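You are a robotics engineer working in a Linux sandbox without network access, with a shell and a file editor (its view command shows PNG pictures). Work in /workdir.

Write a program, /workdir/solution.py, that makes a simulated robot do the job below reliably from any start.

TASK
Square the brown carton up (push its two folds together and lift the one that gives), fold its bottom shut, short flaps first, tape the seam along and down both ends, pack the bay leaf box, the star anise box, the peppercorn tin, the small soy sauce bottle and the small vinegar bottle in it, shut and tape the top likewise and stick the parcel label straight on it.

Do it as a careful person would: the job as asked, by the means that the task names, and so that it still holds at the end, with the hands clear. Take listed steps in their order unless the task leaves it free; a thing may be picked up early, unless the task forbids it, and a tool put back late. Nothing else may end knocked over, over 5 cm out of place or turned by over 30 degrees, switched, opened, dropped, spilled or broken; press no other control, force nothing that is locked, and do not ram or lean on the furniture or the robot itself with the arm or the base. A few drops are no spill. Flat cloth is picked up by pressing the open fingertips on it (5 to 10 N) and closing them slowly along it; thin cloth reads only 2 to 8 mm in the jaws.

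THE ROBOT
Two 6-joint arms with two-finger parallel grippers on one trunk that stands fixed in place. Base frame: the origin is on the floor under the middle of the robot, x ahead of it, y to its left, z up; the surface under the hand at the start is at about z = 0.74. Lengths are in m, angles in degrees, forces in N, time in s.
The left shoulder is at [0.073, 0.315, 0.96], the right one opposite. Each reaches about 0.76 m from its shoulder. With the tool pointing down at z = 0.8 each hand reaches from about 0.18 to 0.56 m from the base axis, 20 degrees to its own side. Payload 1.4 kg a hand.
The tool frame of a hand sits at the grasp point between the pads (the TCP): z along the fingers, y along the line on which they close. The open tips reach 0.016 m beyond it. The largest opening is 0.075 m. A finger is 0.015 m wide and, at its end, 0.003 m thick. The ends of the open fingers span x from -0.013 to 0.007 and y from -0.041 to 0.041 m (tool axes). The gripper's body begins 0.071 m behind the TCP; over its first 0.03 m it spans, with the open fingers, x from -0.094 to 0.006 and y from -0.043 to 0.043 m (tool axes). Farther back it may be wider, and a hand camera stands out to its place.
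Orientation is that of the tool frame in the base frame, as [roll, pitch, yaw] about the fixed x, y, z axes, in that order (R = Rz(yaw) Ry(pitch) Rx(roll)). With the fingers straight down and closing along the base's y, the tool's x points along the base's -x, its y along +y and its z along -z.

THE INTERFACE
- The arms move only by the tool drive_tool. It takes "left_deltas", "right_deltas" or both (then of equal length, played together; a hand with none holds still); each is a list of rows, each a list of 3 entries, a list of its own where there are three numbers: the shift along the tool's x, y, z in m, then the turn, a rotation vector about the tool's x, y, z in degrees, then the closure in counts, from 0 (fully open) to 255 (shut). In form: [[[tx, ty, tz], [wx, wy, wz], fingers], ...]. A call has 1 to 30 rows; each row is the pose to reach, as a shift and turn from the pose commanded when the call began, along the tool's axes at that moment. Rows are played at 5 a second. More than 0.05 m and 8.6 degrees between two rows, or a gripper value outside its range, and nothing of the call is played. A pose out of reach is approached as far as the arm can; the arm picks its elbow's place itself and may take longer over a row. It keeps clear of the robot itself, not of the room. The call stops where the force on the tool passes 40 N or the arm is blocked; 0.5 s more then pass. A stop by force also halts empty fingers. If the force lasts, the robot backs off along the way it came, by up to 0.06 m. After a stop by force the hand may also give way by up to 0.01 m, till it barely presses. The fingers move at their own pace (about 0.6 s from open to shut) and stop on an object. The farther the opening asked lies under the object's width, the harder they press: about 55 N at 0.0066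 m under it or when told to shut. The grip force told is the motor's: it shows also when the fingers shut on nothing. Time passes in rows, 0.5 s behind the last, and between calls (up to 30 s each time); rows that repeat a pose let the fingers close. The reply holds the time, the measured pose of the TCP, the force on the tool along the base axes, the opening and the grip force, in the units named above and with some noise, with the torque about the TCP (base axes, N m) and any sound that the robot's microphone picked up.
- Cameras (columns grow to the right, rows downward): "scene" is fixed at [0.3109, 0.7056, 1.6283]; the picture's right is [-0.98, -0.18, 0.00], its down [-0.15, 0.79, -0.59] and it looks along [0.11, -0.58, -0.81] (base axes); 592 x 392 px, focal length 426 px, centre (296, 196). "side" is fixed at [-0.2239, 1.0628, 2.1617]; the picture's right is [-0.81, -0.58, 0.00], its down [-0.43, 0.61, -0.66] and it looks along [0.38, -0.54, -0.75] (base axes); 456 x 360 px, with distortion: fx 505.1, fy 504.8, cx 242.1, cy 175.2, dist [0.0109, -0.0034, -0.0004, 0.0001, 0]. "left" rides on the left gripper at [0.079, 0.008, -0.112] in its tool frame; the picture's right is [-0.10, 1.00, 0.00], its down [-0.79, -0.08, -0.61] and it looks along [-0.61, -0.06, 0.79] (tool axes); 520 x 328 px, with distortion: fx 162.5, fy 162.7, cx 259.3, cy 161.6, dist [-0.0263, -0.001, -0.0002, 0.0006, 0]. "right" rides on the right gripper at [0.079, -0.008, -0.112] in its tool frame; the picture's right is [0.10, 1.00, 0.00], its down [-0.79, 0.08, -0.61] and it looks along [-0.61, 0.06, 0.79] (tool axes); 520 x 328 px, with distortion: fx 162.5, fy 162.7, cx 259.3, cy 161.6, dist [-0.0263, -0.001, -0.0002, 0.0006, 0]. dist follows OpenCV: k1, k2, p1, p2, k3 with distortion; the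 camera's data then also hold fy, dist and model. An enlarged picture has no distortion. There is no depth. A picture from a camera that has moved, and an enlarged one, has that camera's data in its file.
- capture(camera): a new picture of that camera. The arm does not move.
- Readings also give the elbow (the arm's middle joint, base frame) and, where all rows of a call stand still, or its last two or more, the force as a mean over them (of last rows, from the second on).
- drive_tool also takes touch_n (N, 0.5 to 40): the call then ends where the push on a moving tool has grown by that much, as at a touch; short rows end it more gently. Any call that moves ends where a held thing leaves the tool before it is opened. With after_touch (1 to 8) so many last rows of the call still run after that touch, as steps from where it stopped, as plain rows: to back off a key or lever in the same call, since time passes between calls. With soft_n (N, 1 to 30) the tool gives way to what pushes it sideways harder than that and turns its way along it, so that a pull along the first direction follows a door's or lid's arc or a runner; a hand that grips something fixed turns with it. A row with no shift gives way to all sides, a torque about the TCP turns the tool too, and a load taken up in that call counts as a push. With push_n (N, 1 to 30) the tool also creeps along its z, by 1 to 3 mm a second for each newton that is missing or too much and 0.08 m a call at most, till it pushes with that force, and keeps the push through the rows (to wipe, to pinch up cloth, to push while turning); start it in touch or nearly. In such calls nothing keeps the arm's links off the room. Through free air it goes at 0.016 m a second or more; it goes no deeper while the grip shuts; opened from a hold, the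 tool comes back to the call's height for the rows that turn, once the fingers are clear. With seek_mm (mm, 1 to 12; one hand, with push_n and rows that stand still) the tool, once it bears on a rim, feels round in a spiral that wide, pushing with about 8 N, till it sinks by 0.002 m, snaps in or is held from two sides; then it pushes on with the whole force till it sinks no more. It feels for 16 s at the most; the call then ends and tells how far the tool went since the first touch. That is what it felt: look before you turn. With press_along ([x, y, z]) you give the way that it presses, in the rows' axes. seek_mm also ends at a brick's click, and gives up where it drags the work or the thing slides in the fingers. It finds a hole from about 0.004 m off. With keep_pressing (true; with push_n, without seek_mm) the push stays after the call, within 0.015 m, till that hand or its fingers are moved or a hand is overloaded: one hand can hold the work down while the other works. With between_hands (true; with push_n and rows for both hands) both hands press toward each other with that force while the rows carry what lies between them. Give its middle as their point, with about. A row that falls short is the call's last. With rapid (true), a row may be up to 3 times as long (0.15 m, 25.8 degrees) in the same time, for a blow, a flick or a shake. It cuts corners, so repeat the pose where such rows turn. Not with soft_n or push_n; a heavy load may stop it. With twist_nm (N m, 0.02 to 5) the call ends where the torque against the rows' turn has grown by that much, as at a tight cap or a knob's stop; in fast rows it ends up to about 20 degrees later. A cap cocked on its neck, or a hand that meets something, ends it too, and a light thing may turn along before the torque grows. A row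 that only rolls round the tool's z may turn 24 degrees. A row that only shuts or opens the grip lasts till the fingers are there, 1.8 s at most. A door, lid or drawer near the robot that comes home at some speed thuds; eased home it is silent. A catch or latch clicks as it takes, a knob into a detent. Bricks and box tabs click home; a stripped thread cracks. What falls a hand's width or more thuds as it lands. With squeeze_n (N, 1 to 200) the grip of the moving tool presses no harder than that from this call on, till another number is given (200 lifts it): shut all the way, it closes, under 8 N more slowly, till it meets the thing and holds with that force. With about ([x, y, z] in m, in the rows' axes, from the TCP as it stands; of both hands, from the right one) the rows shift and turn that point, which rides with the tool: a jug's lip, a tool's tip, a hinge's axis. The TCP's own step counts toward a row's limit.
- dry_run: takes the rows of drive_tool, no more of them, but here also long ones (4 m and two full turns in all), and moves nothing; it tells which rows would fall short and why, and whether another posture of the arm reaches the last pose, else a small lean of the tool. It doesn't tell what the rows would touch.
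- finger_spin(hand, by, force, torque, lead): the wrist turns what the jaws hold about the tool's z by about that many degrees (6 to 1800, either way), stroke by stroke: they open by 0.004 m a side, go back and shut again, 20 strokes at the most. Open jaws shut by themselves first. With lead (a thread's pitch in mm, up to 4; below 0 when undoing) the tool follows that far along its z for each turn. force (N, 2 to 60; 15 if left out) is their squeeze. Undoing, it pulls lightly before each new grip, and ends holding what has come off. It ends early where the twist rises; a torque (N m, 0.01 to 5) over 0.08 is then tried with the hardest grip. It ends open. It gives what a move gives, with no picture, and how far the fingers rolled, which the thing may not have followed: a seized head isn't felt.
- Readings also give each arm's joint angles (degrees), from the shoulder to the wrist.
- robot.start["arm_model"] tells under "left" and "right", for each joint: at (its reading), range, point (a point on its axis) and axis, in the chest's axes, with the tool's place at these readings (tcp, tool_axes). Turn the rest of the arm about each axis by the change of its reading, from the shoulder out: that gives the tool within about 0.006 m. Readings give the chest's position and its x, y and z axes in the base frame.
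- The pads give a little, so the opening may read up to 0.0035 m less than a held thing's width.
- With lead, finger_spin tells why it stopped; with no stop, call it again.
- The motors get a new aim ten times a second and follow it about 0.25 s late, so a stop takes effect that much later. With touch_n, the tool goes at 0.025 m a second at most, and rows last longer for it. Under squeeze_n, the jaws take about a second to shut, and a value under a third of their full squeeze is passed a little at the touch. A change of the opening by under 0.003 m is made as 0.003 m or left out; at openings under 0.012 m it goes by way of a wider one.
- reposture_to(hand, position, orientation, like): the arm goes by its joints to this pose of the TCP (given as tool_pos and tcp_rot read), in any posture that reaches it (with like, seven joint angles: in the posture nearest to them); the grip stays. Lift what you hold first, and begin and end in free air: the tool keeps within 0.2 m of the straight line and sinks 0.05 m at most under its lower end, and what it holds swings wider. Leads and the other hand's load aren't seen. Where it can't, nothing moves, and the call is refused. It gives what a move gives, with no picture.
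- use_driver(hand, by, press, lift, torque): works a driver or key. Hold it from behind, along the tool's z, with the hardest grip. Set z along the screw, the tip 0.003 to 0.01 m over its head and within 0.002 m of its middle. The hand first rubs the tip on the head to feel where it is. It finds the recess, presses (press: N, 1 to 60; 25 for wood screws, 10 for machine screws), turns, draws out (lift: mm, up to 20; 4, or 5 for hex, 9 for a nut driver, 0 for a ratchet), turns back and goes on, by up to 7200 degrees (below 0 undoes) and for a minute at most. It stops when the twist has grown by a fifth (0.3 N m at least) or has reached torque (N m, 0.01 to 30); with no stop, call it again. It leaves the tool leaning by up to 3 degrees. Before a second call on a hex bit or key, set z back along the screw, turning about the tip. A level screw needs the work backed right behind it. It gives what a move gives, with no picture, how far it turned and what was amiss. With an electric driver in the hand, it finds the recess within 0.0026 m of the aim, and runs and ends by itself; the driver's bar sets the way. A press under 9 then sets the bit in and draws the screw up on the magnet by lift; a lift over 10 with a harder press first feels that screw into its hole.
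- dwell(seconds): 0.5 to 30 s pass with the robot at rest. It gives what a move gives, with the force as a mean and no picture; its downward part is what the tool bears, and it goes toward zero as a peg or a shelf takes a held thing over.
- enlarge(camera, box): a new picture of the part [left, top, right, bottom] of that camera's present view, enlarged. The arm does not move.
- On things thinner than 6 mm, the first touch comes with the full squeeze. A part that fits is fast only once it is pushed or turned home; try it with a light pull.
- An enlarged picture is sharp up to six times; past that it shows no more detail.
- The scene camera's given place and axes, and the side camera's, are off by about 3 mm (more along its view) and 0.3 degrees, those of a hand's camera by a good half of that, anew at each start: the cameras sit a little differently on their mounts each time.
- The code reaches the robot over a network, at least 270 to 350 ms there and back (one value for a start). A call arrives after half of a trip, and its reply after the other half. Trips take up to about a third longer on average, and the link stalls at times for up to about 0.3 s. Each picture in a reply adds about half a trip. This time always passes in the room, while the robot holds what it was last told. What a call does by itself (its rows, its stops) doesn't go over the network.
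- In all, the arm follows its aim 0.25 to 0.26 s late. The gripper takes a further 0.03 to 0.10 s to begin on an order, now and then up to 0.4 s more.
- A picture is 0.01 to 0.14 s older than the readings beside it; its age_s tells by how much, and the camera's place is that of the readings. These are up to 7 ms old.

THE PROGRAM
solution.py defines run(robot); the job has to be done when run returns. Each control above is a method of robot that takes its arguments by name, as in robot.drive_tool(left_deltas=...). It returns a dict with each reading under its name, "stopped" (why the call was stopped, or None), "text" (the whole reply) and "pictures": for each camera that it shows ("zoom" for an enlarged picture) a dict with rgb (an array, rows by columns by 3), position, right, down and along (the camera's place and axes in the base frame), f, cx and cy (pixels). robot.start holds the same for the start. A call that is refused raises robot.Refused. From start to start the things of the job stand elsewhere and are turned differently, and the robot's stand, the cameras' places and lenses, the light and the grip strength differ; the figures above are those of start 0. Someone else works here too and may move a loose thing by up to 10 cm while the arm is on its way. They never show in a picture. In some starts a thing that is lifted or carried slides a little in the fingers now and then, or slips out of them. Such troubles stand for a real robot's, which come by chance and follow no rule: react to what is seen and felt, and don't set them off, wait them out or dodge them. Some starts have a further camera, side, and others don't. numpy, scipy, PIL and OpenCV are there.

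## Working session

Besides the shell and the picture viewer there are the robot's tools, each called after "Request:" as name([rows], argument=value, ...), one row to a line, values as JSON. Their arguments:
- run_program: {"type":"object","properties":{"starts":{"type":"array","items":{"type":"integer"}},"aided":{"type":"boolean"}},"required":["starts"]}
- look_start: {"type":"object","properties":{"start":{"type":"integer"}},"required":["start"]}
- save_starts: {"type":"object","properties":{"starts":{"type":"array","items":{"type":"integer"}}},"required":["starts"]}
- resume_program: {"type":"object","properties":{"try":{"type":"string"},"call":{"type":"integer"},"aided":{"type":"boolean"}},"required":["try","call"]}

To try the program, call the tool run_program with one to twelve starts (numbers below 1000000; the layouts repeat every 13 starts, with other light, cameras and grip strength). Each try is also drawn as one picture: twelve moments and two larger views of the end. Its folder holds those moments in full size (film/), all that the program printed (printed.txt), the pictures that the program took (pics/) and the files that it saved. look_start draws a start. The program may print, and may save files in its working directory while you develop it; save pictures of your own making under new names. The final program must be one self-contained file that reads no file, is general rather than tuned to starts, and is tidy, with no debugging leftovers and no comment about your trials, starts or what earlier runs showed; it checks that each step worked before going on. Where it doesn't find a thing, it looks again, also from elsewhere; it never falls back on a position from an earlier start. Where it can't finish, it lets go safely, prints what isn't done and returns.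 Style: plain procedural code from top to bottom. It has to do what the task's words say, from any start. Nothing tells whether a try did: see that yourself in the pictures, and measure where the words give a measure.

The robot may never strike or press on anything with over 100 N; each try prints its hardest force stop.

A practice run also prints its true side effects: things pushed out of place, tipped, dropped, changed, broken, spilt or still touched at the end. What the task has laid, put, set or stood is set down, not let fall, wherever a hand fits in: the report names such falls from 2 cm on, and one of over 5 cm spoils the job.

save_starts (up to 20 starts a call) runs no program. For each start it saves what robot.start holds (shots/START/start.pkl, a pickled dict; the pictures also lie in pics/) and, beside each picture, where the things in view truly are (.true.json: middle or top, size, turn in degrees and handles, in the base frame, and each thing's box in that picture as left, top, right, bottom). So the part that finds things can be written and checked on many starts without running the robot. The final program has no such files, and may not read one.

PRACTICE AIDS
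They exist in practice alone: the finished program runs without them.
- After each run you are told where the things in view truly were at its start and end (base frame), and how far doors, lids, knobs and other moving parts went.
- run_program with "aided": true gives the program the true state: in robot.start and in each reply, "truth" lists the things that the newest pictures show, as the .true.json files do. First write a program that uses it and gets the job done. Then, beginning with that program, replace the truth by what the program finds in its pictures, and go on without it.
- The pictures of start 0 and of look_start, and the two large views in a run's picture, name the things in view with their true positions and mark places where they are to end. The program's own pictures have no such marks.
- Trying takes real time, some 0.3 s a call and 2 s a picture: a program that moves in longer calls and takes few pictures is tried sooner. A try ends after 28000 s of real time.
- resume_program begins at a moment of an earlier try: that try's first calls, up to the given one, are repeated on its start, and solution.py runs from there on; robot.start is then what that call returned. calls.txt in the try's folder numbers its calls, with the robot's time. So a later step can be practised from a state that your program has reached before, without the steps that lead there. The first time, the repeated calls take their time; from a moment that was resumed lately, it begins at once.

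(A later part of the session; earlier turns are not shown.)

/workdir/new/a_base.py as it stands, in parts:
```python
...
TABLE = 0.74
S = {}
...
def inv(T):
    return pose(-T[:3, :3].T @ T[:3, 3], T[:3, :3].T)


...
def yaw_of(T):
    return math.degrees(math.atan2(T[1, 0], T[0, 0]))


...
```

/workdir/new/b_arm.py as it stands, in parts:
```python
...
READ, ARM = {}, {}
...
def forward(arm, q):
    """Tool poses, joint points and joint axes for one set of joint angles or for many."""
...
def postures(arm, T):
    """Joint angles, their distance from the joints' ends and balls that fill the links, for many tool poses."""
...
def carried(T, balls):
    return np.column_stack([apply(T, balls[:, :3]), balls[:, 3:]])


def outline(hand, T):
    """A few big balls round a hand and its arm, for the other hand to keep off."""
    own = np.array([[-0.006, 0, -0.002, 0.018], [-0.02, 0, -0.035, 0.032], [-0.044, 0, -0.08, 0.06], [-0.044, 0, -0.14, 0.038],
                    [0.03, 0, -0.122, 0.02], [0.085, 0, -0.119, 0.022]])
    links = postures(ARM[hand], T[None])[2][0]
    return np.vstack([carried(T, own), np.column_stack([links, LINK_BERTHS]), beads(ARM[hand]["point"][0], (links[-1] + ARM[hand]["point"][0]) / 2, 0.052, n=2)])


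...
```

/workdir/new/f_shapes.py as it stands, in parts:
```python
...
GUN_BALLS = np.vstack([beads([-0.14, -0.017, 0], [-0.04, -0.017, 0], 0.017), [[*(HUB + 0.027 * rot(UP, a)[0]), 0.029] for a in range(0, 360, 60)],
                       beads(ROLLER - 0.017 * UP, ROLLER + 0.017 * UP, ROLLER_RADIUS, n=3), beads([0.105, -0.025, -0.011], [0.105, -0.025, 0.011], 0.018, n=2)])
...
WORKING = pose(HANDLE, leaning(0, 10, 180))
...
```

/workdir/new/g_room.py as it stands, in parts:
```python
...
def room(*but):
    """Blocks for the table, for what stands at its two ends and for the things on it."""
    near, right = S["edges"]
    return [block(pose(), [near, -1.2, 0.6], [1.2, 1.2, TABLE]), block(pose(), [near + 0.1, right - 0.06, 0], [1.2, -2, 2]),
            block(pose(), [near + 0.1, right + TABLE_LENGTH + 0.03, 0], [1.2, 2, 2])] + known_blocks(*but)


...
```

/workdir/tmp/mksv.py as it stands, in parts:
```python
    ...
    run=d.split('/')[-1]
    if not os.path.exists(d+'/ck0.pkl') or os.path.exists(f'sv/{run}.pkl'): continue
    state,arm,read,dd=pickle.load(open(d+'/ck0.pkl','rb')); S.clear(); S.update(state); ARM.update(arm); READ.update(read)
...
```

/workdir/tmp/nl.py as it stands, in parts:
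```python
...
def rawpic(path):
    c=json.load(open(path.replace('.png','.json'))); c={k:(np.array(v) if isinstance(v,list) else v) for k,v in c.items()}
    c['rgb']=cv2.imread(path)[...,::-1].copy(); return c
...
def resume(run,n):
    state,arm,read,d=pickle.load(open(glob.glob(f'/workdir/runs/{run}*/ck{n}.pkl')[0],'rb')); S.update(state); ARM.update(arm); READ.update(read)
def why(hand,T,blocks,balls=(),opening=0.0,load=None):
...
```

```bash
cd /workdir && awk '/CHECK 8 /{f=1;next} /CHECK 9 /{f=0} f' runs/107_start86/log.txt | cut -c1-420 | head -22; awk '/CHECK 7 /{f=1;next} /CHECK 8 /{f=0} f' runs/107_start86/log.txt | cut -c1-200 | grep -E "place|folded"; ls runs/107_start86/m*.jpg; grep -h -E "leant" runs/10[2-7]_start*/log.txt | cut -c1-120 | head; cat tmp/nl.py
```

```text
seen gun [0.554 -0.365 0.769] 61 0.51 miss [-4 -6] 0 [0.48 0.35 0.34 0.29]
gun grip [-1 -3 -2] [-0.6 0.2 -0.2] 0.0218
carton [461 -108] moved [9 2] 1 0.21/0.59/321 miss [-1 -3] -0
roof [-5 4 2] c=[404 -155 792] y=221 t=90 rw=90 B:f90,b90 T:r97,f90,b90
said 1472.6 the right forearm leant on something, up to 37 N hardest press of base, trunk or arm so far: 31 N stopped in row 11 (right hand): the arm was blocked; the commanded pose is now the measured one
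FAILED the arm stopped in row 11 (right hand): the arm was blocked; the commanded pose is now the measured one [' tape_down(tape_along(tape_up()))', ' File "solution.py", line 1964, in tape_up', ' ~~~~~~^^^^^^^^^^^^^^^^^^^^^^^^^^^^^^^^^^^^^^^^^^^^^^^^^^^^^^^^^^^^^^^^^^^^^^^^^', ' play({hand: way_to(hand, T, blocks, opening)})', ' File "solution.py", line 408, in play']
last: ['left_joint angles: [43.2, 23.9, 0.0, 111.6, -3.6, 85.8, -1.2]', 'right_joint angles: [-22.3, 54.3, 0.0, 63.1, 47.1, 69.6, 85.6]', "right joints allow a turn about the tool's z of: [30.0, -210.0]", 'stops so far: 1', 'stopped in row 11 (right hand): the arm was blocked; the commanded pose is now the measured one']
said 1476.5 hardest press of base, trunk or arm so far: 31 N
said 1478.0 hardest press of base, trunk or arm so far: 31 N
said 1480.4 hardest press of base, trunk or arm so far: 31 N
said 1485.6 hardest press of base, trunk or arm so far: 31 N
said 1486.6 the right forearm leant on something, up to 4 N hardest press of base, trunk or arm so far: 31 N
said 1488.7 the right forearm leant on something, up to 4 N hardest press of base, trunk or arm so far: 31 N
said 1492.7 hardest press of base, trunk or arm so far: 31 N
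said 1494.1 hardest press of base, trunk or arm so far: 31 N
said 1495.1 hardest press of base, trunk or arm so far: 31 N
said 1496.8 hardest press of base, trunk or arm so far: 31 N
said 1499.1 hardest press of base, trunk or arm so far: 31 N
said 1500.9 hardest press of base, trunk or arm so far: 31 N
said 1507.1 hardest press of base, trunk or arm so far: 31 N
carton [463 -109] moved [2 -2] 0 0.11/0.24/321 0.20/1.00/341 miss [-1 -1] -1 OTHER WAY
said 1517.4 hardest press of base, trunk or arm so far: 31 N
place [0.478 -0.11 ] 0 score 0.56
place [0.49 -0.11] 5 score 0.36
place [0.453 -0.11 ] 40 score 0.42
placed [478 -110 792] 0 c=[477 -109 748] y=179 t=90 lw=90 B:l90,r90 T:l-0,r2,f-0,b1
folded c=[404 -155 792] y=221 t=90 rw=90 B:f90,b90 T:l87,r97,f45,b45
runs/107_start86/m0.jpg
runs/107_start86/m1.jpg
runs/107_start86/m2.jpg
runs/107_start86/m3.jpg
said 1472.6 the right forearm leant on something, up to 37 N hardest press of base, trunk or arm so far: 31 N stopped in
said 1486.6 the right forearm leant on something, up to 4 N hardest press of base, trunk or arm so far: 31 N
said 1488.7 the right forearm leant on something, up to 4 N hardest press of base, trunk or arm so far: 31 N
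import glob,pickle,json,sys,time,os
for f in sorted(glob.glob('/workdir/new/[a-y]_*.py')): exec(compile(open(f).read(),f,'exec'))
np.set_printoptions(precision=3,suppress=True,linewidth=220)
log=print; D={}
st=pickle.load(open('/workdir/shots/0/start.pkl','rb')); load_arms(st)
def layout(n):
    D={}
    for f in glob.glob(f'/workdir/shots/{n}/pics/*.true.json'):
        for t in json.load(open(f))['things']: D[t['name']]=t
    if 'brown carton' not in D:
        t=D['brown carton inside']; D['brown carton']=dict(centre=list(np.round(np.array(t['top'])+rot(UP,t['yaw']+90)@[0.044,0,-0.076],3)),yaw=t['yaw'])
    return D
def rawpic(path):
    c=json.load(open(path.replace('.png','.json'))); c={k:(np.array(v) if isinstance(v,list) else v) for k,v in c.items()}
    c['rgb']=cv2.imread(path)[...,::-1].copy(); return c
LAY=pickle.load(open('/workdir/tmp/L.pkl','rb'))
def lay_things(n):
    D=LAY[n]; t=D['brown carton']; C=placed(*t['centre'][:2],TABLE,t['yaw']+90); TH={'carton':C}
    g=D.get('red tape gun'); TH['gun']=placed(*g['centre'][:2],GUN_LYING,g['yaw']) if g else C@placed(0,-0.345,0.029,0)
    l=D['parcel label']; TH['label']=placed(*l['centre'][:2],0.815,l['yaw'])
    TH['board']=pickle.load(open('/workdir/tmp/boards.pkl','rb'))[n]
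    for k,gd in GOODS.items():
        if k in D: TH[k]=placed(*D[k]['centre'][:2],0.744+gd['size'][2]/2,D[k]['yaw'])
    return TH
def lay_blocks(TH,but=()):
    bl=[block(pose(),[0.2,-1,0.6],[1.2,1,TABLE]),block(TH['label'],[-0.06,-0.03,-0.075],[0.06,0.087,0.0]),block(TH['label'],[-0.038,-0.057,-0.002],[0.038,0,0.0]),block(TH['board'],[-0.16,-0.21,-0.05],[0.16,0.21,0.003])]
    bl[-1]=block(TH['board'],[-0.212,0,-0.1],[0.212,0.305,0.003])
    if 'gun' not in but: bl+=gun_blocks(TH['gun'])
    return bl+[block(TH[k],-g['size']/2,g['size']/2) for k,g in GOODS.items() if k in TH and k not in but]
def mm(v): return np.round(np.asarray(v)*1000).astype(int)
def resume(run,n):
    state,arm,read,d=pickle.load(open(glob.glob(f'/workdir/runs/{run}*/ck{n}.pkl')[0],'rb')); S.update(state); ARM.update(arm); READ.update(read)
def why(hand,T,blocks,balls=(),opening=0.0,load=None):
    q,r,links=postures(ARM[hand],T[None]); own=hand_balls(opening)
    if load is not None: own=np.vstack([own,load])
    P=np.vstack([apply(T,own[:,:3]),links[0]]); R=np.r_[own[:,3],LINK_RADII]; out=[]
    for i,b in enumerate(list(blocks)+TRUNK):
        g=gaps(P,[b])-R; out.append((g.min(),f'block{i}',g.argmin()))
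    for i,b in enumerate(balls):
        g=np.linalg.norm(P-b[:3],axis=1)-R-b[3]; out.append((g.min(),f'ball{i}',g.argmin()))
    return f"q={q[0].round()} room={r[0]:.0f} "+' '.join(f"{n}:{g*1000:.0f}@{('link%d'%(k-len(own))) if k>=len(own) else mm(own[k,:3])}" for g,n,k in sorted(out)[:3])
def offpics(run, ns):
    """pictures of a run rebuilt from pics/ (call resume first); hands without a picture in the set count as absent"""
    d=glob.glob(f'/workdir/runs/{run}*')[0]; raws=[]; reads={}
    for n in ns:
        for f in glob.glob(f'{d}/pics/{n:03d}_*.png'):
            c=rawpic(f); cam=f.split('_')[-1][:-4]
            if cam=='zoom': cam=min(S['whole'],key=lambda k:np.linalg.norm(S['whole'][k]['given'][:3,3]-c['position']))
            if cam in HANDS:
                s=SIDE[cam]; M=pose([0.079,0.008*s,-0.112],Rot.from_matrix(np.column_stack([[-0.10*s,1,0],[-0.79,-0.08*s,-0.61],[-0.61,-0.06*s,0.79]])).as_matrix())
                reads[cam]=pose(c['position'],Rot.from_matrix(np.column_stack([c['right'],c['down'],c['along']])).as_matrix())@inv(M)
            raws.append((cam,c,n))
    balls=[np.zeros((0,4))]
    for hand,R in reads.items():
        T=truly(hand,R); q,_,links=postures(ARM[hand],T[None]); points=forward(ARM[hand],q[0])[1]
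        balls+=[carried(T,hand_balls(0.06)),np.column_stack([links[0],LINK_RADII]),beads(points[0],points[1],0.06),beads(points[1],points[2],0.045)]
    return [dict(develop(cam,c,reads.get(cam),np.vstack(balls)),n=n) for cam,c,n in raws]
def search_seen(*a): pass
def true_miss(*a): return ''
def parts(picture, probes, T):
    places=apply(T,probes[:,:3]); uv,dist=project(picture,places); facing=((probes[:,3:6]@T[:3,:3].T)*(picture['T'][:3,3]-places)).sum(-1)/dist
    w=probes[:,6]*np.maximum(facing-0.1,0); seen=sample(picture['sight'],uv,cv2.INTER_NEAREST)>dist+0.01; h=hue_at(picture,uv,probes[:,7]); out=[]
    for c in np.unique(probes[:,7]):
        k=probes[:,7]==c; out.append(f"{COLOURS[int(c)]} w={w[k].sum()/w.sum():.2f} seen={(w*seen)[k].sum()/(w[k].sum()+1e-9):.2f} hue={(w*seen*h)[k].sum()/((w*seen)[k].sum()+1e-9):.2f}")
    return ' | '.join(out)
```

```bash
cd /workdir && cat > tmp/t17.py <<'E'
exec(open('/workdir/tmp/nl.py').read())
resume('107_start86',8)
print(S['edges'], {k:(v[:3,3].round(3),round(yaw_of(v))) for k,v in S['things'].items()})
q=np.array([-22.3, 54.3, 63.1, 47.1, 69.6, 85.6]); T,p,a=forward(ARM['right'],q); print(T,p)
ql=np.array([43.2, 23.9, 111.6, -3.6, 85.8, -1.2]); TL,pl,_=forward(ARM['left'],ql); print(pl)
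print(why('right',T,room('gun'),outline('left',TL),0.022,carried(inv(WORKING),GUN_BALLS)))
print(postures(ARM['right'],T[None])[2][0])
E
python3 tmp/t17.py; grep -n "FAILED\|^tape\|roof" runs/107_start86/log.txt | cut -c1-60; grep -E "^ *[0-9]+ 14(6[0-9]|7[0-9]|8[0-9])\." runs/107_start86/calls.txt | tr '\n' ';'
```

```text
(np.float64(0.21600000000000003), np.float64(-0.538)) {'carton': (array([ 0.453, -0.11 ,  0.792]), 40), 'board': (array([0.603, 0.093, 0.745]), -95), 'label': (array([ 0.386, -0.313,  0.815]), -101), 'tray': (array([0.501, 0.539, 0.752]), 17), 'feeder': (array([ 0.386, -0.313,  0.815]), -101), 'gun': (array([ 0.559, -0.362,  0.769]), 60)}
[[ 0.203  0.914  0.351  0.588]
 [ 0.917 -0.303  0.258 -0.414]
 [ 0.342  0.269 -0.9    0.847]
 [ 0.     0.     0.     1.   ]] [[ 0.064 -0.303  0.916]
 [ 0.082 -0.311  0.957]
 [ 0.279 -0.394  1.112]
 [ 0.505 -0.49   1.054]
 [ 0.556 -0.512  0.991]
 [ 0.533 -0.488  0.95 ]]
[[0.06  0.301 0.92 ]
 [0.075 0.287 0.961]
 [0.152 0.211 1.202]
 [0.307 0.065 1.067]
 [0.366 0.009 1.046]
 [0.364 0.008 0.993]]
q=[-22.  54.  63.  47.  70.  86.] room=32 block1:40@link1 block4:70@[ 91 -50  13] block10:71@[117 -50  18]
[[ 0.561 -0.514  0.993]
 [ 0.579 -0.522  0.997]
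 [ 0.509 -0.479  1.054]
 [ 0.5   -0.501  1.054]
 [ 0.531 -0.501  1.023]
 [ 0.279 -0.394  1.112]
 [ 0.474 -0.477  1.07 ]
 [ 0.44  -0.463  1.089]
 [ 0.406 -0.448  1.108]
 [ 0.372 -0.434  1.127]
 [ 0.338 -0.42   1.146]
 [ 0.304 -0.405  1.165]
 [ 0.235 -0.376  1.078]
 [ 0.192 -0.358  1.044]]
74:roof [1 -1 3] c=[451 -102 911] y=46 t=90 lw=90 B:l94,r90,
121:tape [24 24 26 25 24 24 24 23 23 24 24 16 15 16 18 24 22
211:roof [-5 4 2] c=[404 -155 792] y=221 t=90 rw=90 B:f90,b9
213:FAILED the arm stopped in row 11 (right hand): the arm w
247:roof [-5 6 2] c=[407 -159 792] y=221 t=90 rw=90 B:f90,b9
314:tape [22 29 23 23 23 23 23 24 25 15 2 18 17 15 15 22 23 
715 1460.7 s drive_tool;716 1463.0 s drive_tool;717 1464.7 s drive_tool;718 1466.1 s drive_tool;719 1467.5 s drive_tool;720 1468.6 s drive_tool;721 1468.9 s enlarge;722 1472.6 s drive_tool;723 1473.0 s enlarge;724 1473.5 s enlarge;725 1475.5 s dwell;726 1476.5 s drive_tool;727 1478.0 s drive_tool;728 1480.4 s drive_tool;729 1481.5 s reposture_to;730 1485.6 s drive_tool;731 1486.6 s drive_tool;732 1488.7 s drive_tool;733 1489.7 s reposture_to;
```

View /workdir/runs/107_start86/m2.jpg

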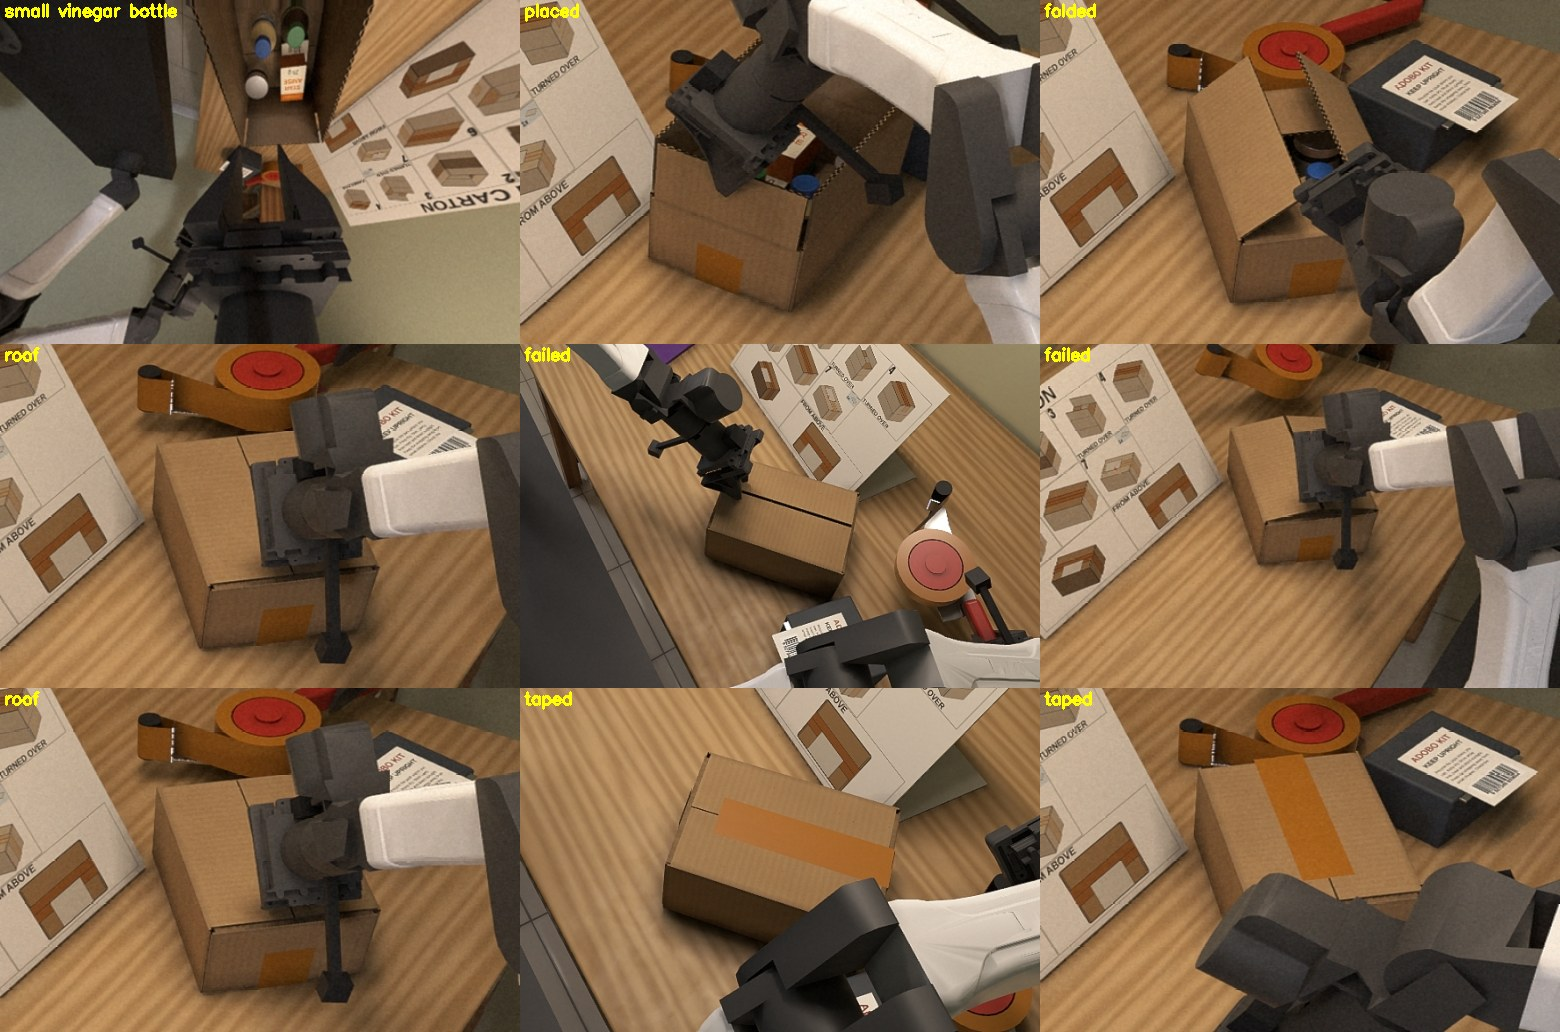

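```bash
cd /workdir && sed -n 247,314p runs/107_start86/log.txt | grep -v "^said" | sed 's/hardest press of base, trunk or arm so far: 31 N//; s/heard: //; s/stops so far: 1//; s/roll //' | cut -c1-70 | tr '\n' '|' ; echo; grep -h "^tape \[" runs/10[347]_start*/log.txt | awk '{gsub(/[][]/,""); print $2,$3,$4,"...",$10,$11,$12,"|",$13,$14,$15,$16}' | tr '\n' ';'; ls runs/107_start86/pics | head -5
```

```text
roof [-5 6 2] c=[407 -159 792] y=221 t=90 rw=90 B:f90,b90 T:r97,f90,b9|[-146 -5] 86 0 at [-4 -143 -13] trim [3 -2 5]  |[-134 -5] 86 0 at [3 -136 -4] trim [1 0 4]  |[-126 -5] 86 2 at [-3 -124 -7] trim [3 0 5] rip  |[-126 -5] 86 5 at [-2 -120 -8] trim [5 0 6]  |[-126 -5] 86 5 at [-2 -119 -7] trim [6 0 7]  |[-119 4] 86 5.0 at [-1 -118 0] trim [7 0 10]  |[-119 13] 86 5.0 at [0 -118 11] trim [7 0 11] snap, rip  |[-119 23] 86 5.0 at [0 -118 22] trim [7 0 12] rip  |[-119 32] 86 4.4 at [0 -118 30] trim [7 0 13]  |[-119 41] 86 3.8 at [0 -119 42] trim [7 0 13] rip  |[-119 50] 86 3.1 at [1 -120 51] trim [6 0 12]  |[-118 80] 86 0 at [3 -115 82] trim [4 -2 11]  |[-106 78] 86 0 at [3 -108 88] trim [2 0 5]  |[-94 74] 86 0 at [-2 -94 73] trim [3 0 6]  |[-94 64] 86 2.5 at [2 -94 67] trim [2 1 0] rip  |[-94 64] 86 5 at [2 -94 66] trim [1 1 0]  |[-78 64] 83 5 at [1 -82 66] trim [1 4 0] rip  |[-62 64] 80 5 at [1 -64 66] trim [0 5 0] rip  |[-47 64] 78 5 at [0 -47 66] trim [0 5 0] rip  |[-31 64] 75 5 at [-1 -33 66] trim [0 7 0] rip  |[-16 64] 75 5 at [0 -17 66] trim [0 8 0]  |[0 64] 75 5 at [-1 -1 66] trim [0 8 0] rip  |[18 64] 66 5 at [-1 22 65] trim [1 5 0] rip  |[35 64] 58 5 at [-4 36 64] trim [4 5 0] rip  |[53 64] 49 5 at [-2 53 64] trim [6 4 0] rip  |[70 64] 40 5 at [-3 69 63] trim [8 5 0] rip  |[85 63] 40 3.5 at [1 82 63] trim [7 7 0]  |[93 63] 40 3.5 at [2 94 63] trim [5 7 0]  |[101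 63] 40 3.5 at [2 102 63] trim [4 6 0]  |[109 63] 40 3.5 at [1 109 63] trim [4 6 0]  |[118 66] 40 0 at [4 121 70] trim [1 4 -3]  |[146 63] 40 0 at [-1 146 60] trim [2 4 -1]  |[146 39] 40 0 at [4 149 43] trim [-1 1 -4]  |[134 39] 40 0 at [-3 135 32] trim [1 0 1]  |[126 39] 40 2.5 at [-2 125 38] trim [3 0 2]  |[125 39] 40 5.5 at [-4 123 38] trim [6 0 3] snap, rip  |[123 30] 40 5.5 at [0 122 37] trim [6 0 -2]  |[122 21] 40 5.5 at [2 122 23] trim [5 0 -4] rip  |[122 12] 40 5.5 at [2 122 13] trim [3 0 -5] rip  |[122 2] 40 5.5 at [2 122 2] trim [2 0 -5] snap, rip  |[122 -7] 40 5.5 at [2 122 -7] trim [1 0 -5]  |[122 -7] 48 4.5 at [-1 122 -13] trim [2 0 -1] rip  |[122 -7] 56 4.5 at [5 124 -1] trim [-2 0 -5] snap  |[122 -7] 64 4.5 at [14 127 8] trim [-12 0 -15]  |[142 -7] 50 0 at [-16 142 -25] trim [-1 0 -3]  |carton [465 -113] moved [2 -2] 1 0.29/0.31/362 0.14/0.29/405 miss [0 -|tape [22 29 23 23 23 23 23 24 25 15 2 18 17 15 15 22 23 22 21]|
-99 -99 -99 ... 22 23 23 | 15 14 14 15;20 21 22 ... 23 23 23 | 18 18 18 18;24 23 23 ... 23 23 23 | 7 7 7 8;24 23 24 ... 22 22 22 | 12 12 13 13;23 23 23 ... 23 23 23 | 6 7 7 7;23 23 23 ... 21 21 15 | 14 13 14 15;24 23 23 ... 22 22 23 | 18 18 18 17;25 23 24 ... 24 25 23 | 16 15 16 17;24 23 24 ... 24 9 2 | 16 16 15 15;23 21 22 ... 21 22 21 | 18 16 18 18;23 22 23 ... 22 22 24 | 10 9 -99 -99;23 22 22 ... 23 24 24 | 19 19 20 19;23 22 23 ... 25 24 24 | 19 18 18 17;26 23 23 ... 23 24 24 | 16 15 15 15;22 21 23 ... 23 24 25 | 19 17 16 16;24 23 23 ... 24 24 24 | 13 11 12 12;23 22 23 ... 24 24 25 | 13 14 14 15;23 23 23 ... 24 23 23 | 12 11 11 13;23 22 22 ... 23 24 25 | 19 17 17 18;24 23 23 ... 23 22 23 | 15 14 14 14;24 23 23 ... 24 24 23 | -99 -99 -99 -99;20 21 23 ... 24 23 24 | -99 17 17 17;12 21 23 ... 23 23 24 | 17 17 16 17;-99 -99 22 ... 22 23 23 |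 -99 13 11 14;-99 -99 -99 ... 21 21 20 | 13 13 12 14;21 20 21 ... 21 20 20 | 15 16 13 17;23 23 23 ... 22 22 22 | 13 12 13 14;23 23 23 ... 23 16 4 | 15 15 15 16;23 23 23 ... 23 24 25 | -99 -99 -99 -99;24 23 24 ... 23 12 5 | 19 18 17 18;24 24 24 ... 23 23 23 | 14 14 14 15;-99 -99 -99 ... 22 23 23 | 18 16 16 16;19 19 22 ... 22 22 23 | 15 14 14 14;-99 -99 -99 ... 24 24 24 | 18 17 19 18;17 21 23 ... 24 24 23 | 18 17 16 16;25 24 24 ... 23 24 23 | 17 17 17 18;24 22 22 ... 24 24 25 | 19 18 18 16;23 22 22 ... 23 23 24 | 16 18 16 18;21 21 22 ... 24 25 25 | 18 18 17 18;20 20 20 ... 22 22 22 | 6 6 6 7;20 20 23 ... 23 23 23 | 17 17 15 16;24 24 24 ... 25 25 24 | -99 12 12 13;24 23 23 ... 24 15 5 | 15 15 16 16;24 24 26 ... 23 24 24 | 16 15 16 18;22 29 23 ... 25 15 2 | 18 17 15 15;-99 -99 2 ... 25 24 23 | 17 17 19 18;-99 -99 -99 ... 28 24 24 | 16 14 15 15;13 21 23 ... 24 23 23 | 18 17 16 17;-99 22 21 ... 24 24 23 | 19 18 19 20;-99 30 21 ... 23 24 24 | 17 16 17 18;13 20 23 ... 24 24 25 | 18 18 17 16;25 24 24 ... 24 24 23 | 18 18 18 18;24 22 24 ... 24 24 23 | 18 18 17 17;20 20 21 ... 24 24 24 | 15 16 16 16;21 21 24 ... 24 23 12 | 16 15 17 17;000_left.json
000_left.png
000_right.json
000_right.png
000_scene.json
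```

View /workdir/runs/107_start86/film.png

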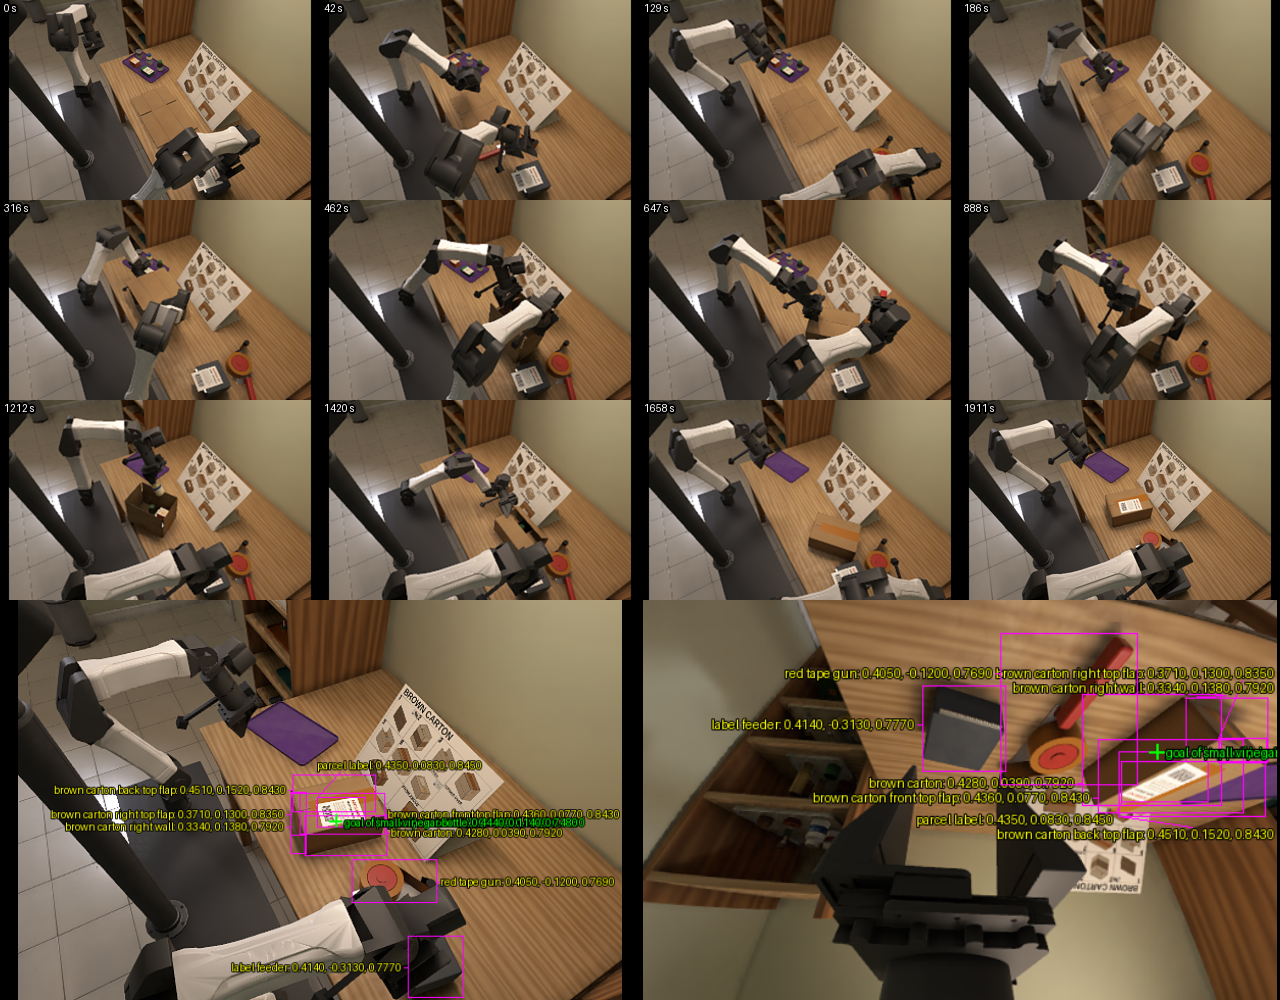

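```bash
cd /workdir && cat > tmp/t17.py <<'E'
exec(open('/workdir/tmp/nl.py').read())
resume('107_start86',8)
d='/workdir/runs/107_start86/pics/'
import os
fs=[d+'000_side.png',d+'000_scene.png']+[f for f in sorted(glob.glob(d+'*_right.png'))][7:11]
print(fs)
ims=[]
for f in fs:
    if not os.path.exists(f): continue
    c=rawpic(f); im=cv2.resize(c['rgb'][...,::-1].copy(),None,fx=1.5,fy=1.5)
    R=np.column_stack([c['right'],c['down'],c['along']])
    def pr(P):
        v=(np.array(P)-c['position'])@R
        return (1.5*(v[:,:2]/v[:,2:]*c['f']+[c['cx'],c['cy']]))[v[:,2]>0.03].astype(np.int32)
    near,right=S['edges']
    for y,col in ((right,(0,255,0)),(right-0.06,(0,0,255))):
        cv2.polylines(im,[pr(np.linspace([near,y,TABLE],[1.0,y,TABLE],20))],False,col,1)
        for x in (0.316,0.5,0.7): cv2.polylines(im,[pr(np.linspace([x,y,TABLE],[x,y,1.1],20))],False,col,1)
    ims.append(cv2.resize(im,(780,520)))
ims=ims[:4]
cv2.imwrite('/workdir/tmp/mont.jpg',np.vstack([np.hstack(ims[:2]),np.hstack(ims[2:4])]))
E
python3 tmp/t17.py; cat new/e_things.py | grep -n -A32 "^def table_edges"
```

```text
['/workdir/runs/107_start86/pics/000_side.png', '/workdir/runs/107_start86/pics/000_scene.png', '/workdir/runs/107_start86/pics/029_right.png', '/workdir/runs/107_start86/pics/033_right.png', '/workdir/runs/107_start86/pics/045_right.png', '/workdir/runs/107_start86/pics/051_right.png']
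211:def table_edges(pictures):
212-    """The x of the table's near edge and the y of its right edge."""
213-    bare = from_above(pictures, TABLE, lambda picture, uv, seen: hue_at(picture, uv, COLOURS.index("table")))[0]
214-    x, y = CELLS[:, 0, 0], CELLS[0, :, 1]
215-    near = x[np.cumsum(np.percentile(bare[:, np.abs(y) < 0.45], 60, axis=1) - 0.3).argmin()]
216-    return near, y[np.cumsum(np.percentile(bare[(x > near + 0.02) & (x < near + 0.45)], 85, axis=0) - 0.3).argmin()]
217-
218-
219-def dark_lines(picture, uv, seen):
220-    light = seen * np.log(sample(picture["rgb"][..., 0].astype(np.float32), uv) + 8)
221-    wide, narrow = (cv2.GaussianBlur(light, (0, 0), size) / (cv2.GaussianBlur(seen, (0, 0), size) + 1e-4) for size in (4, 0.8))
222-    return np.clip(wide - narrow, -0.15, 0.15)
223-
224-
225-def flat_fits(pictures, low, high, height):
226-    """The best few poses of the flat carton, by its outline, creases and slots, if its top is at some height; each with its score."""
227-    lines = from_above(pictures, TABLE + height, dark_lines)[0]
228-    dark, busy = np.clip(lines / 0.03, -1, 1), np.minimum(cv2.blur(np.abs(lines), (5, 5)) / 0.02, 1)
229-    lengthwise = np.vstack([np.linspace([x, 0.1, 0], [x, -0.25, 0], 14) for x in (-0.126, -0.0505, 0.0505, 0.126)])
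230-    crosswise = np.vstack([np.linspace([-0.12, y, 0], [0.12, y, 0], 12) for y in (0.11, -0.038, -0.042, -0.26)])
231-    plain = np.array([[x, y, 0] for x in (-0.09, -0.02, 0.02, 0.09) for y in (0.08, 0.035, -0.01, -0.07, -0.12, -0.17, -0.22)])
232-
233-    def score(tries):
234-        T = flat_poses(tries, 0)
235-        return sum(weight * sample(image, ((T[:, None, :2, 3] + P @ T[:, :2, :3].transpose(0, 2, 1) - CORNER) / CELL)[..., ::-1]).mean(1)
236-                   for weight, image, P in ((0.55, dark, lengthwise), (0.55, dark, crosswise), (-0.4, busy, plain)))
237-
238-    tries = lattice(low, high, 0.004, np.arange(-24, 25, 2))
239-    starts = peaks(tries, np.concatenate([score(part) for part in np.array_split(tries, 30)]), 3, 0.03)
240-    return [best_of(score, start, [0.003, 0.003, 1.5]) for start in starts]
241-
242-
243-def find_flat(pictures, low, high, old):
```

View /workdir/tmp/mont.jpg

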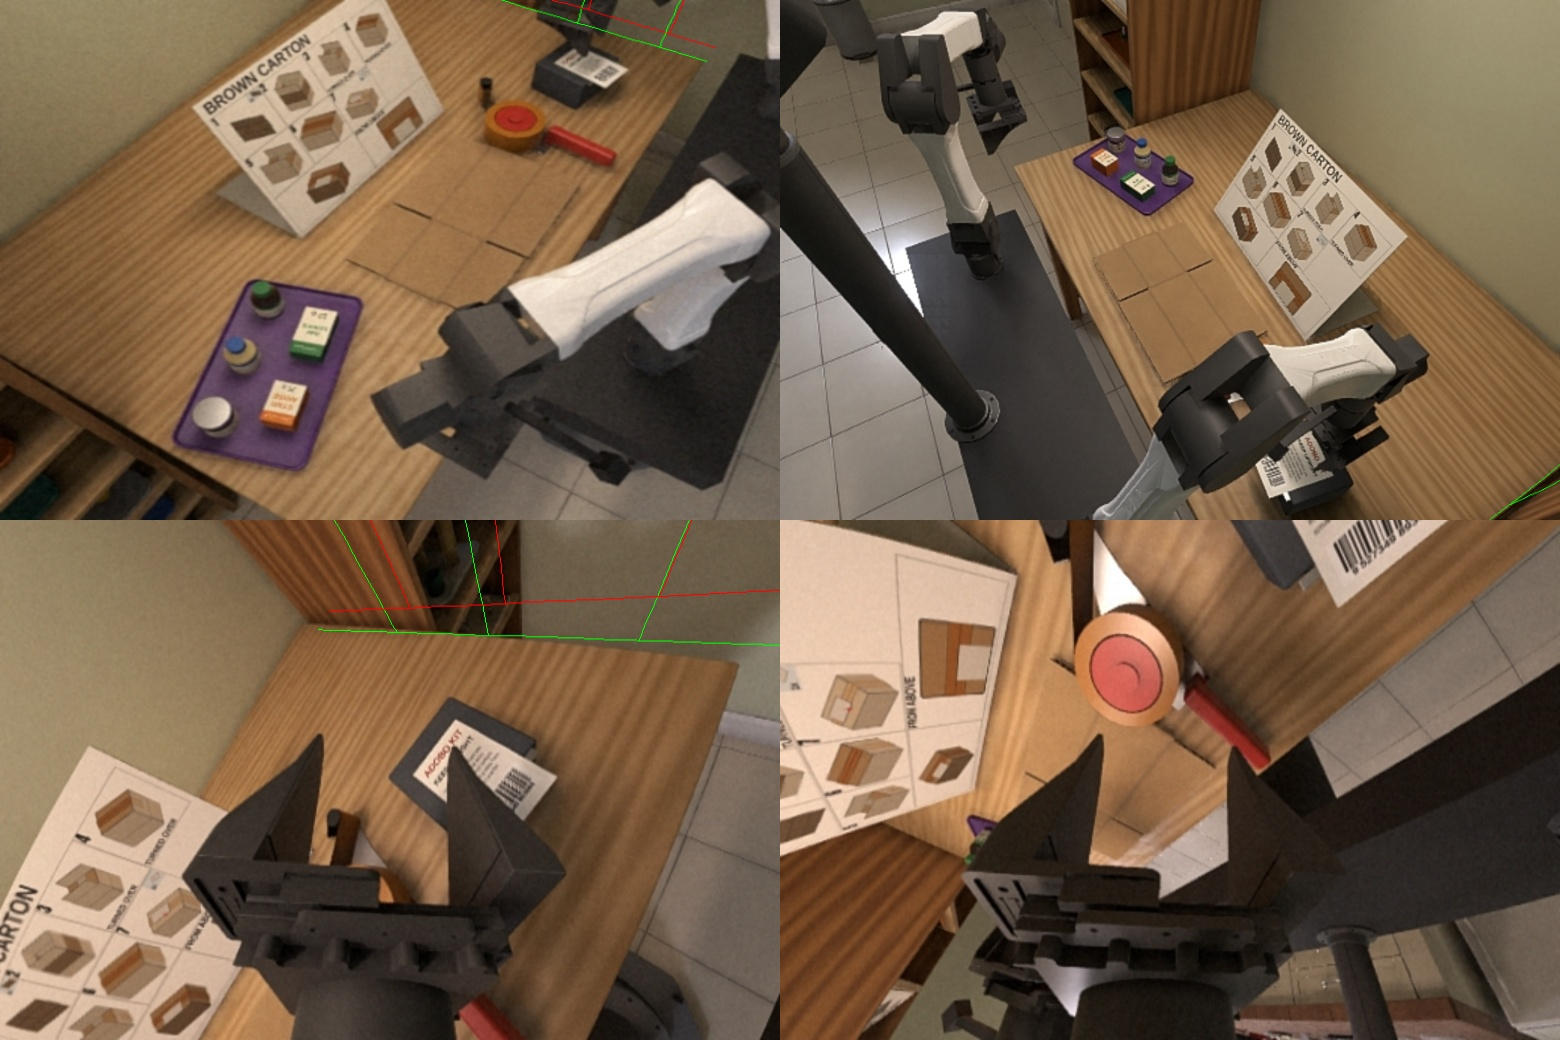

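```bash
cd /workdir && cat > tmp/t17.py <<'E'
exec(open('/workdir/tmp/nl.py').read())
ims=[]; done=set()
for run in sorted(glob.glob('/workdir/runs/10[2-7]_start*'))[::-1]:
    n=int(run.split('start')[-1])%13
    if n in done or not os.path.exists(run+'/ck0.pkl'): continue
    resume(run.split('/')[-1],0); near,right=S['edges']
    def pr(c,P):
        R=np.column_stack([c['right'],c['down'],c['along']]); v=(np.array(P)-c['position'])@R
        return (v[:,:2]/v[:,2:]*c['f']+[c['cx'],c['cy']])[v[:,2]>0.03]
    best=None
    for f in sorted(glob.glob(run+'/pics/0[0-3]*_right.png'))+sorted(glob.glob(run+'/pics/000_s*.png')):
        c=rawpic(f); uv=pr(c,[[near+0.42,right,TABLE+0.08]])
        if len(uv):
            h,w=c['rgb'].shape[:2]; m=min(uv[0,0],w-uv[0,0],uv[0,1],(h*0.45 if 'right' in f else h)-uv[0,1])
            if best is None or m>best[0]: best=(m,c,uv[0])
    m,c,uv=best; im=cv2.resize(c['rgb'][...,::-1].copy(),None,fx=2,fy=2)
    cv2.polylines(im,[(2*pr(c,np.linspace([near,right,TABLE],[1.0,right,TABLE],20))).astype(np.int32)],False,(0,255,0),1)
    for x in (0.2,0.3,0.4,0.5): cv2.polylines(im,[(2*pr(c,np.linspace([near+x,right,TABLE],[near+x,right,1.0],20))).astype(np.int32)],False,(0,255,255) if x==0.4 else (0,255,0),1)
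    im=cv2.getRectSubPix(im,(390,300),tuple(2*uv)); cv2.putText(im,f"{n} {near:.2f} {right:.2f}",(4,16),0,0.55,(255,255,255),2); ims.append((n,im)); done.add(n)
ims=[im for n,im in sorted(ims,key=lambda a:a[0])]; ims+=[0*ims[0]]*(-len(ims)%4)
cv2.imwrite('/workdir/tmp/mont.jpg',np.vstack([np.hstack(ims[i:i+4]) for i in range(0,len(ims),4)]))
E
python3 tmp/t17.py
```

```text
(no output)
```

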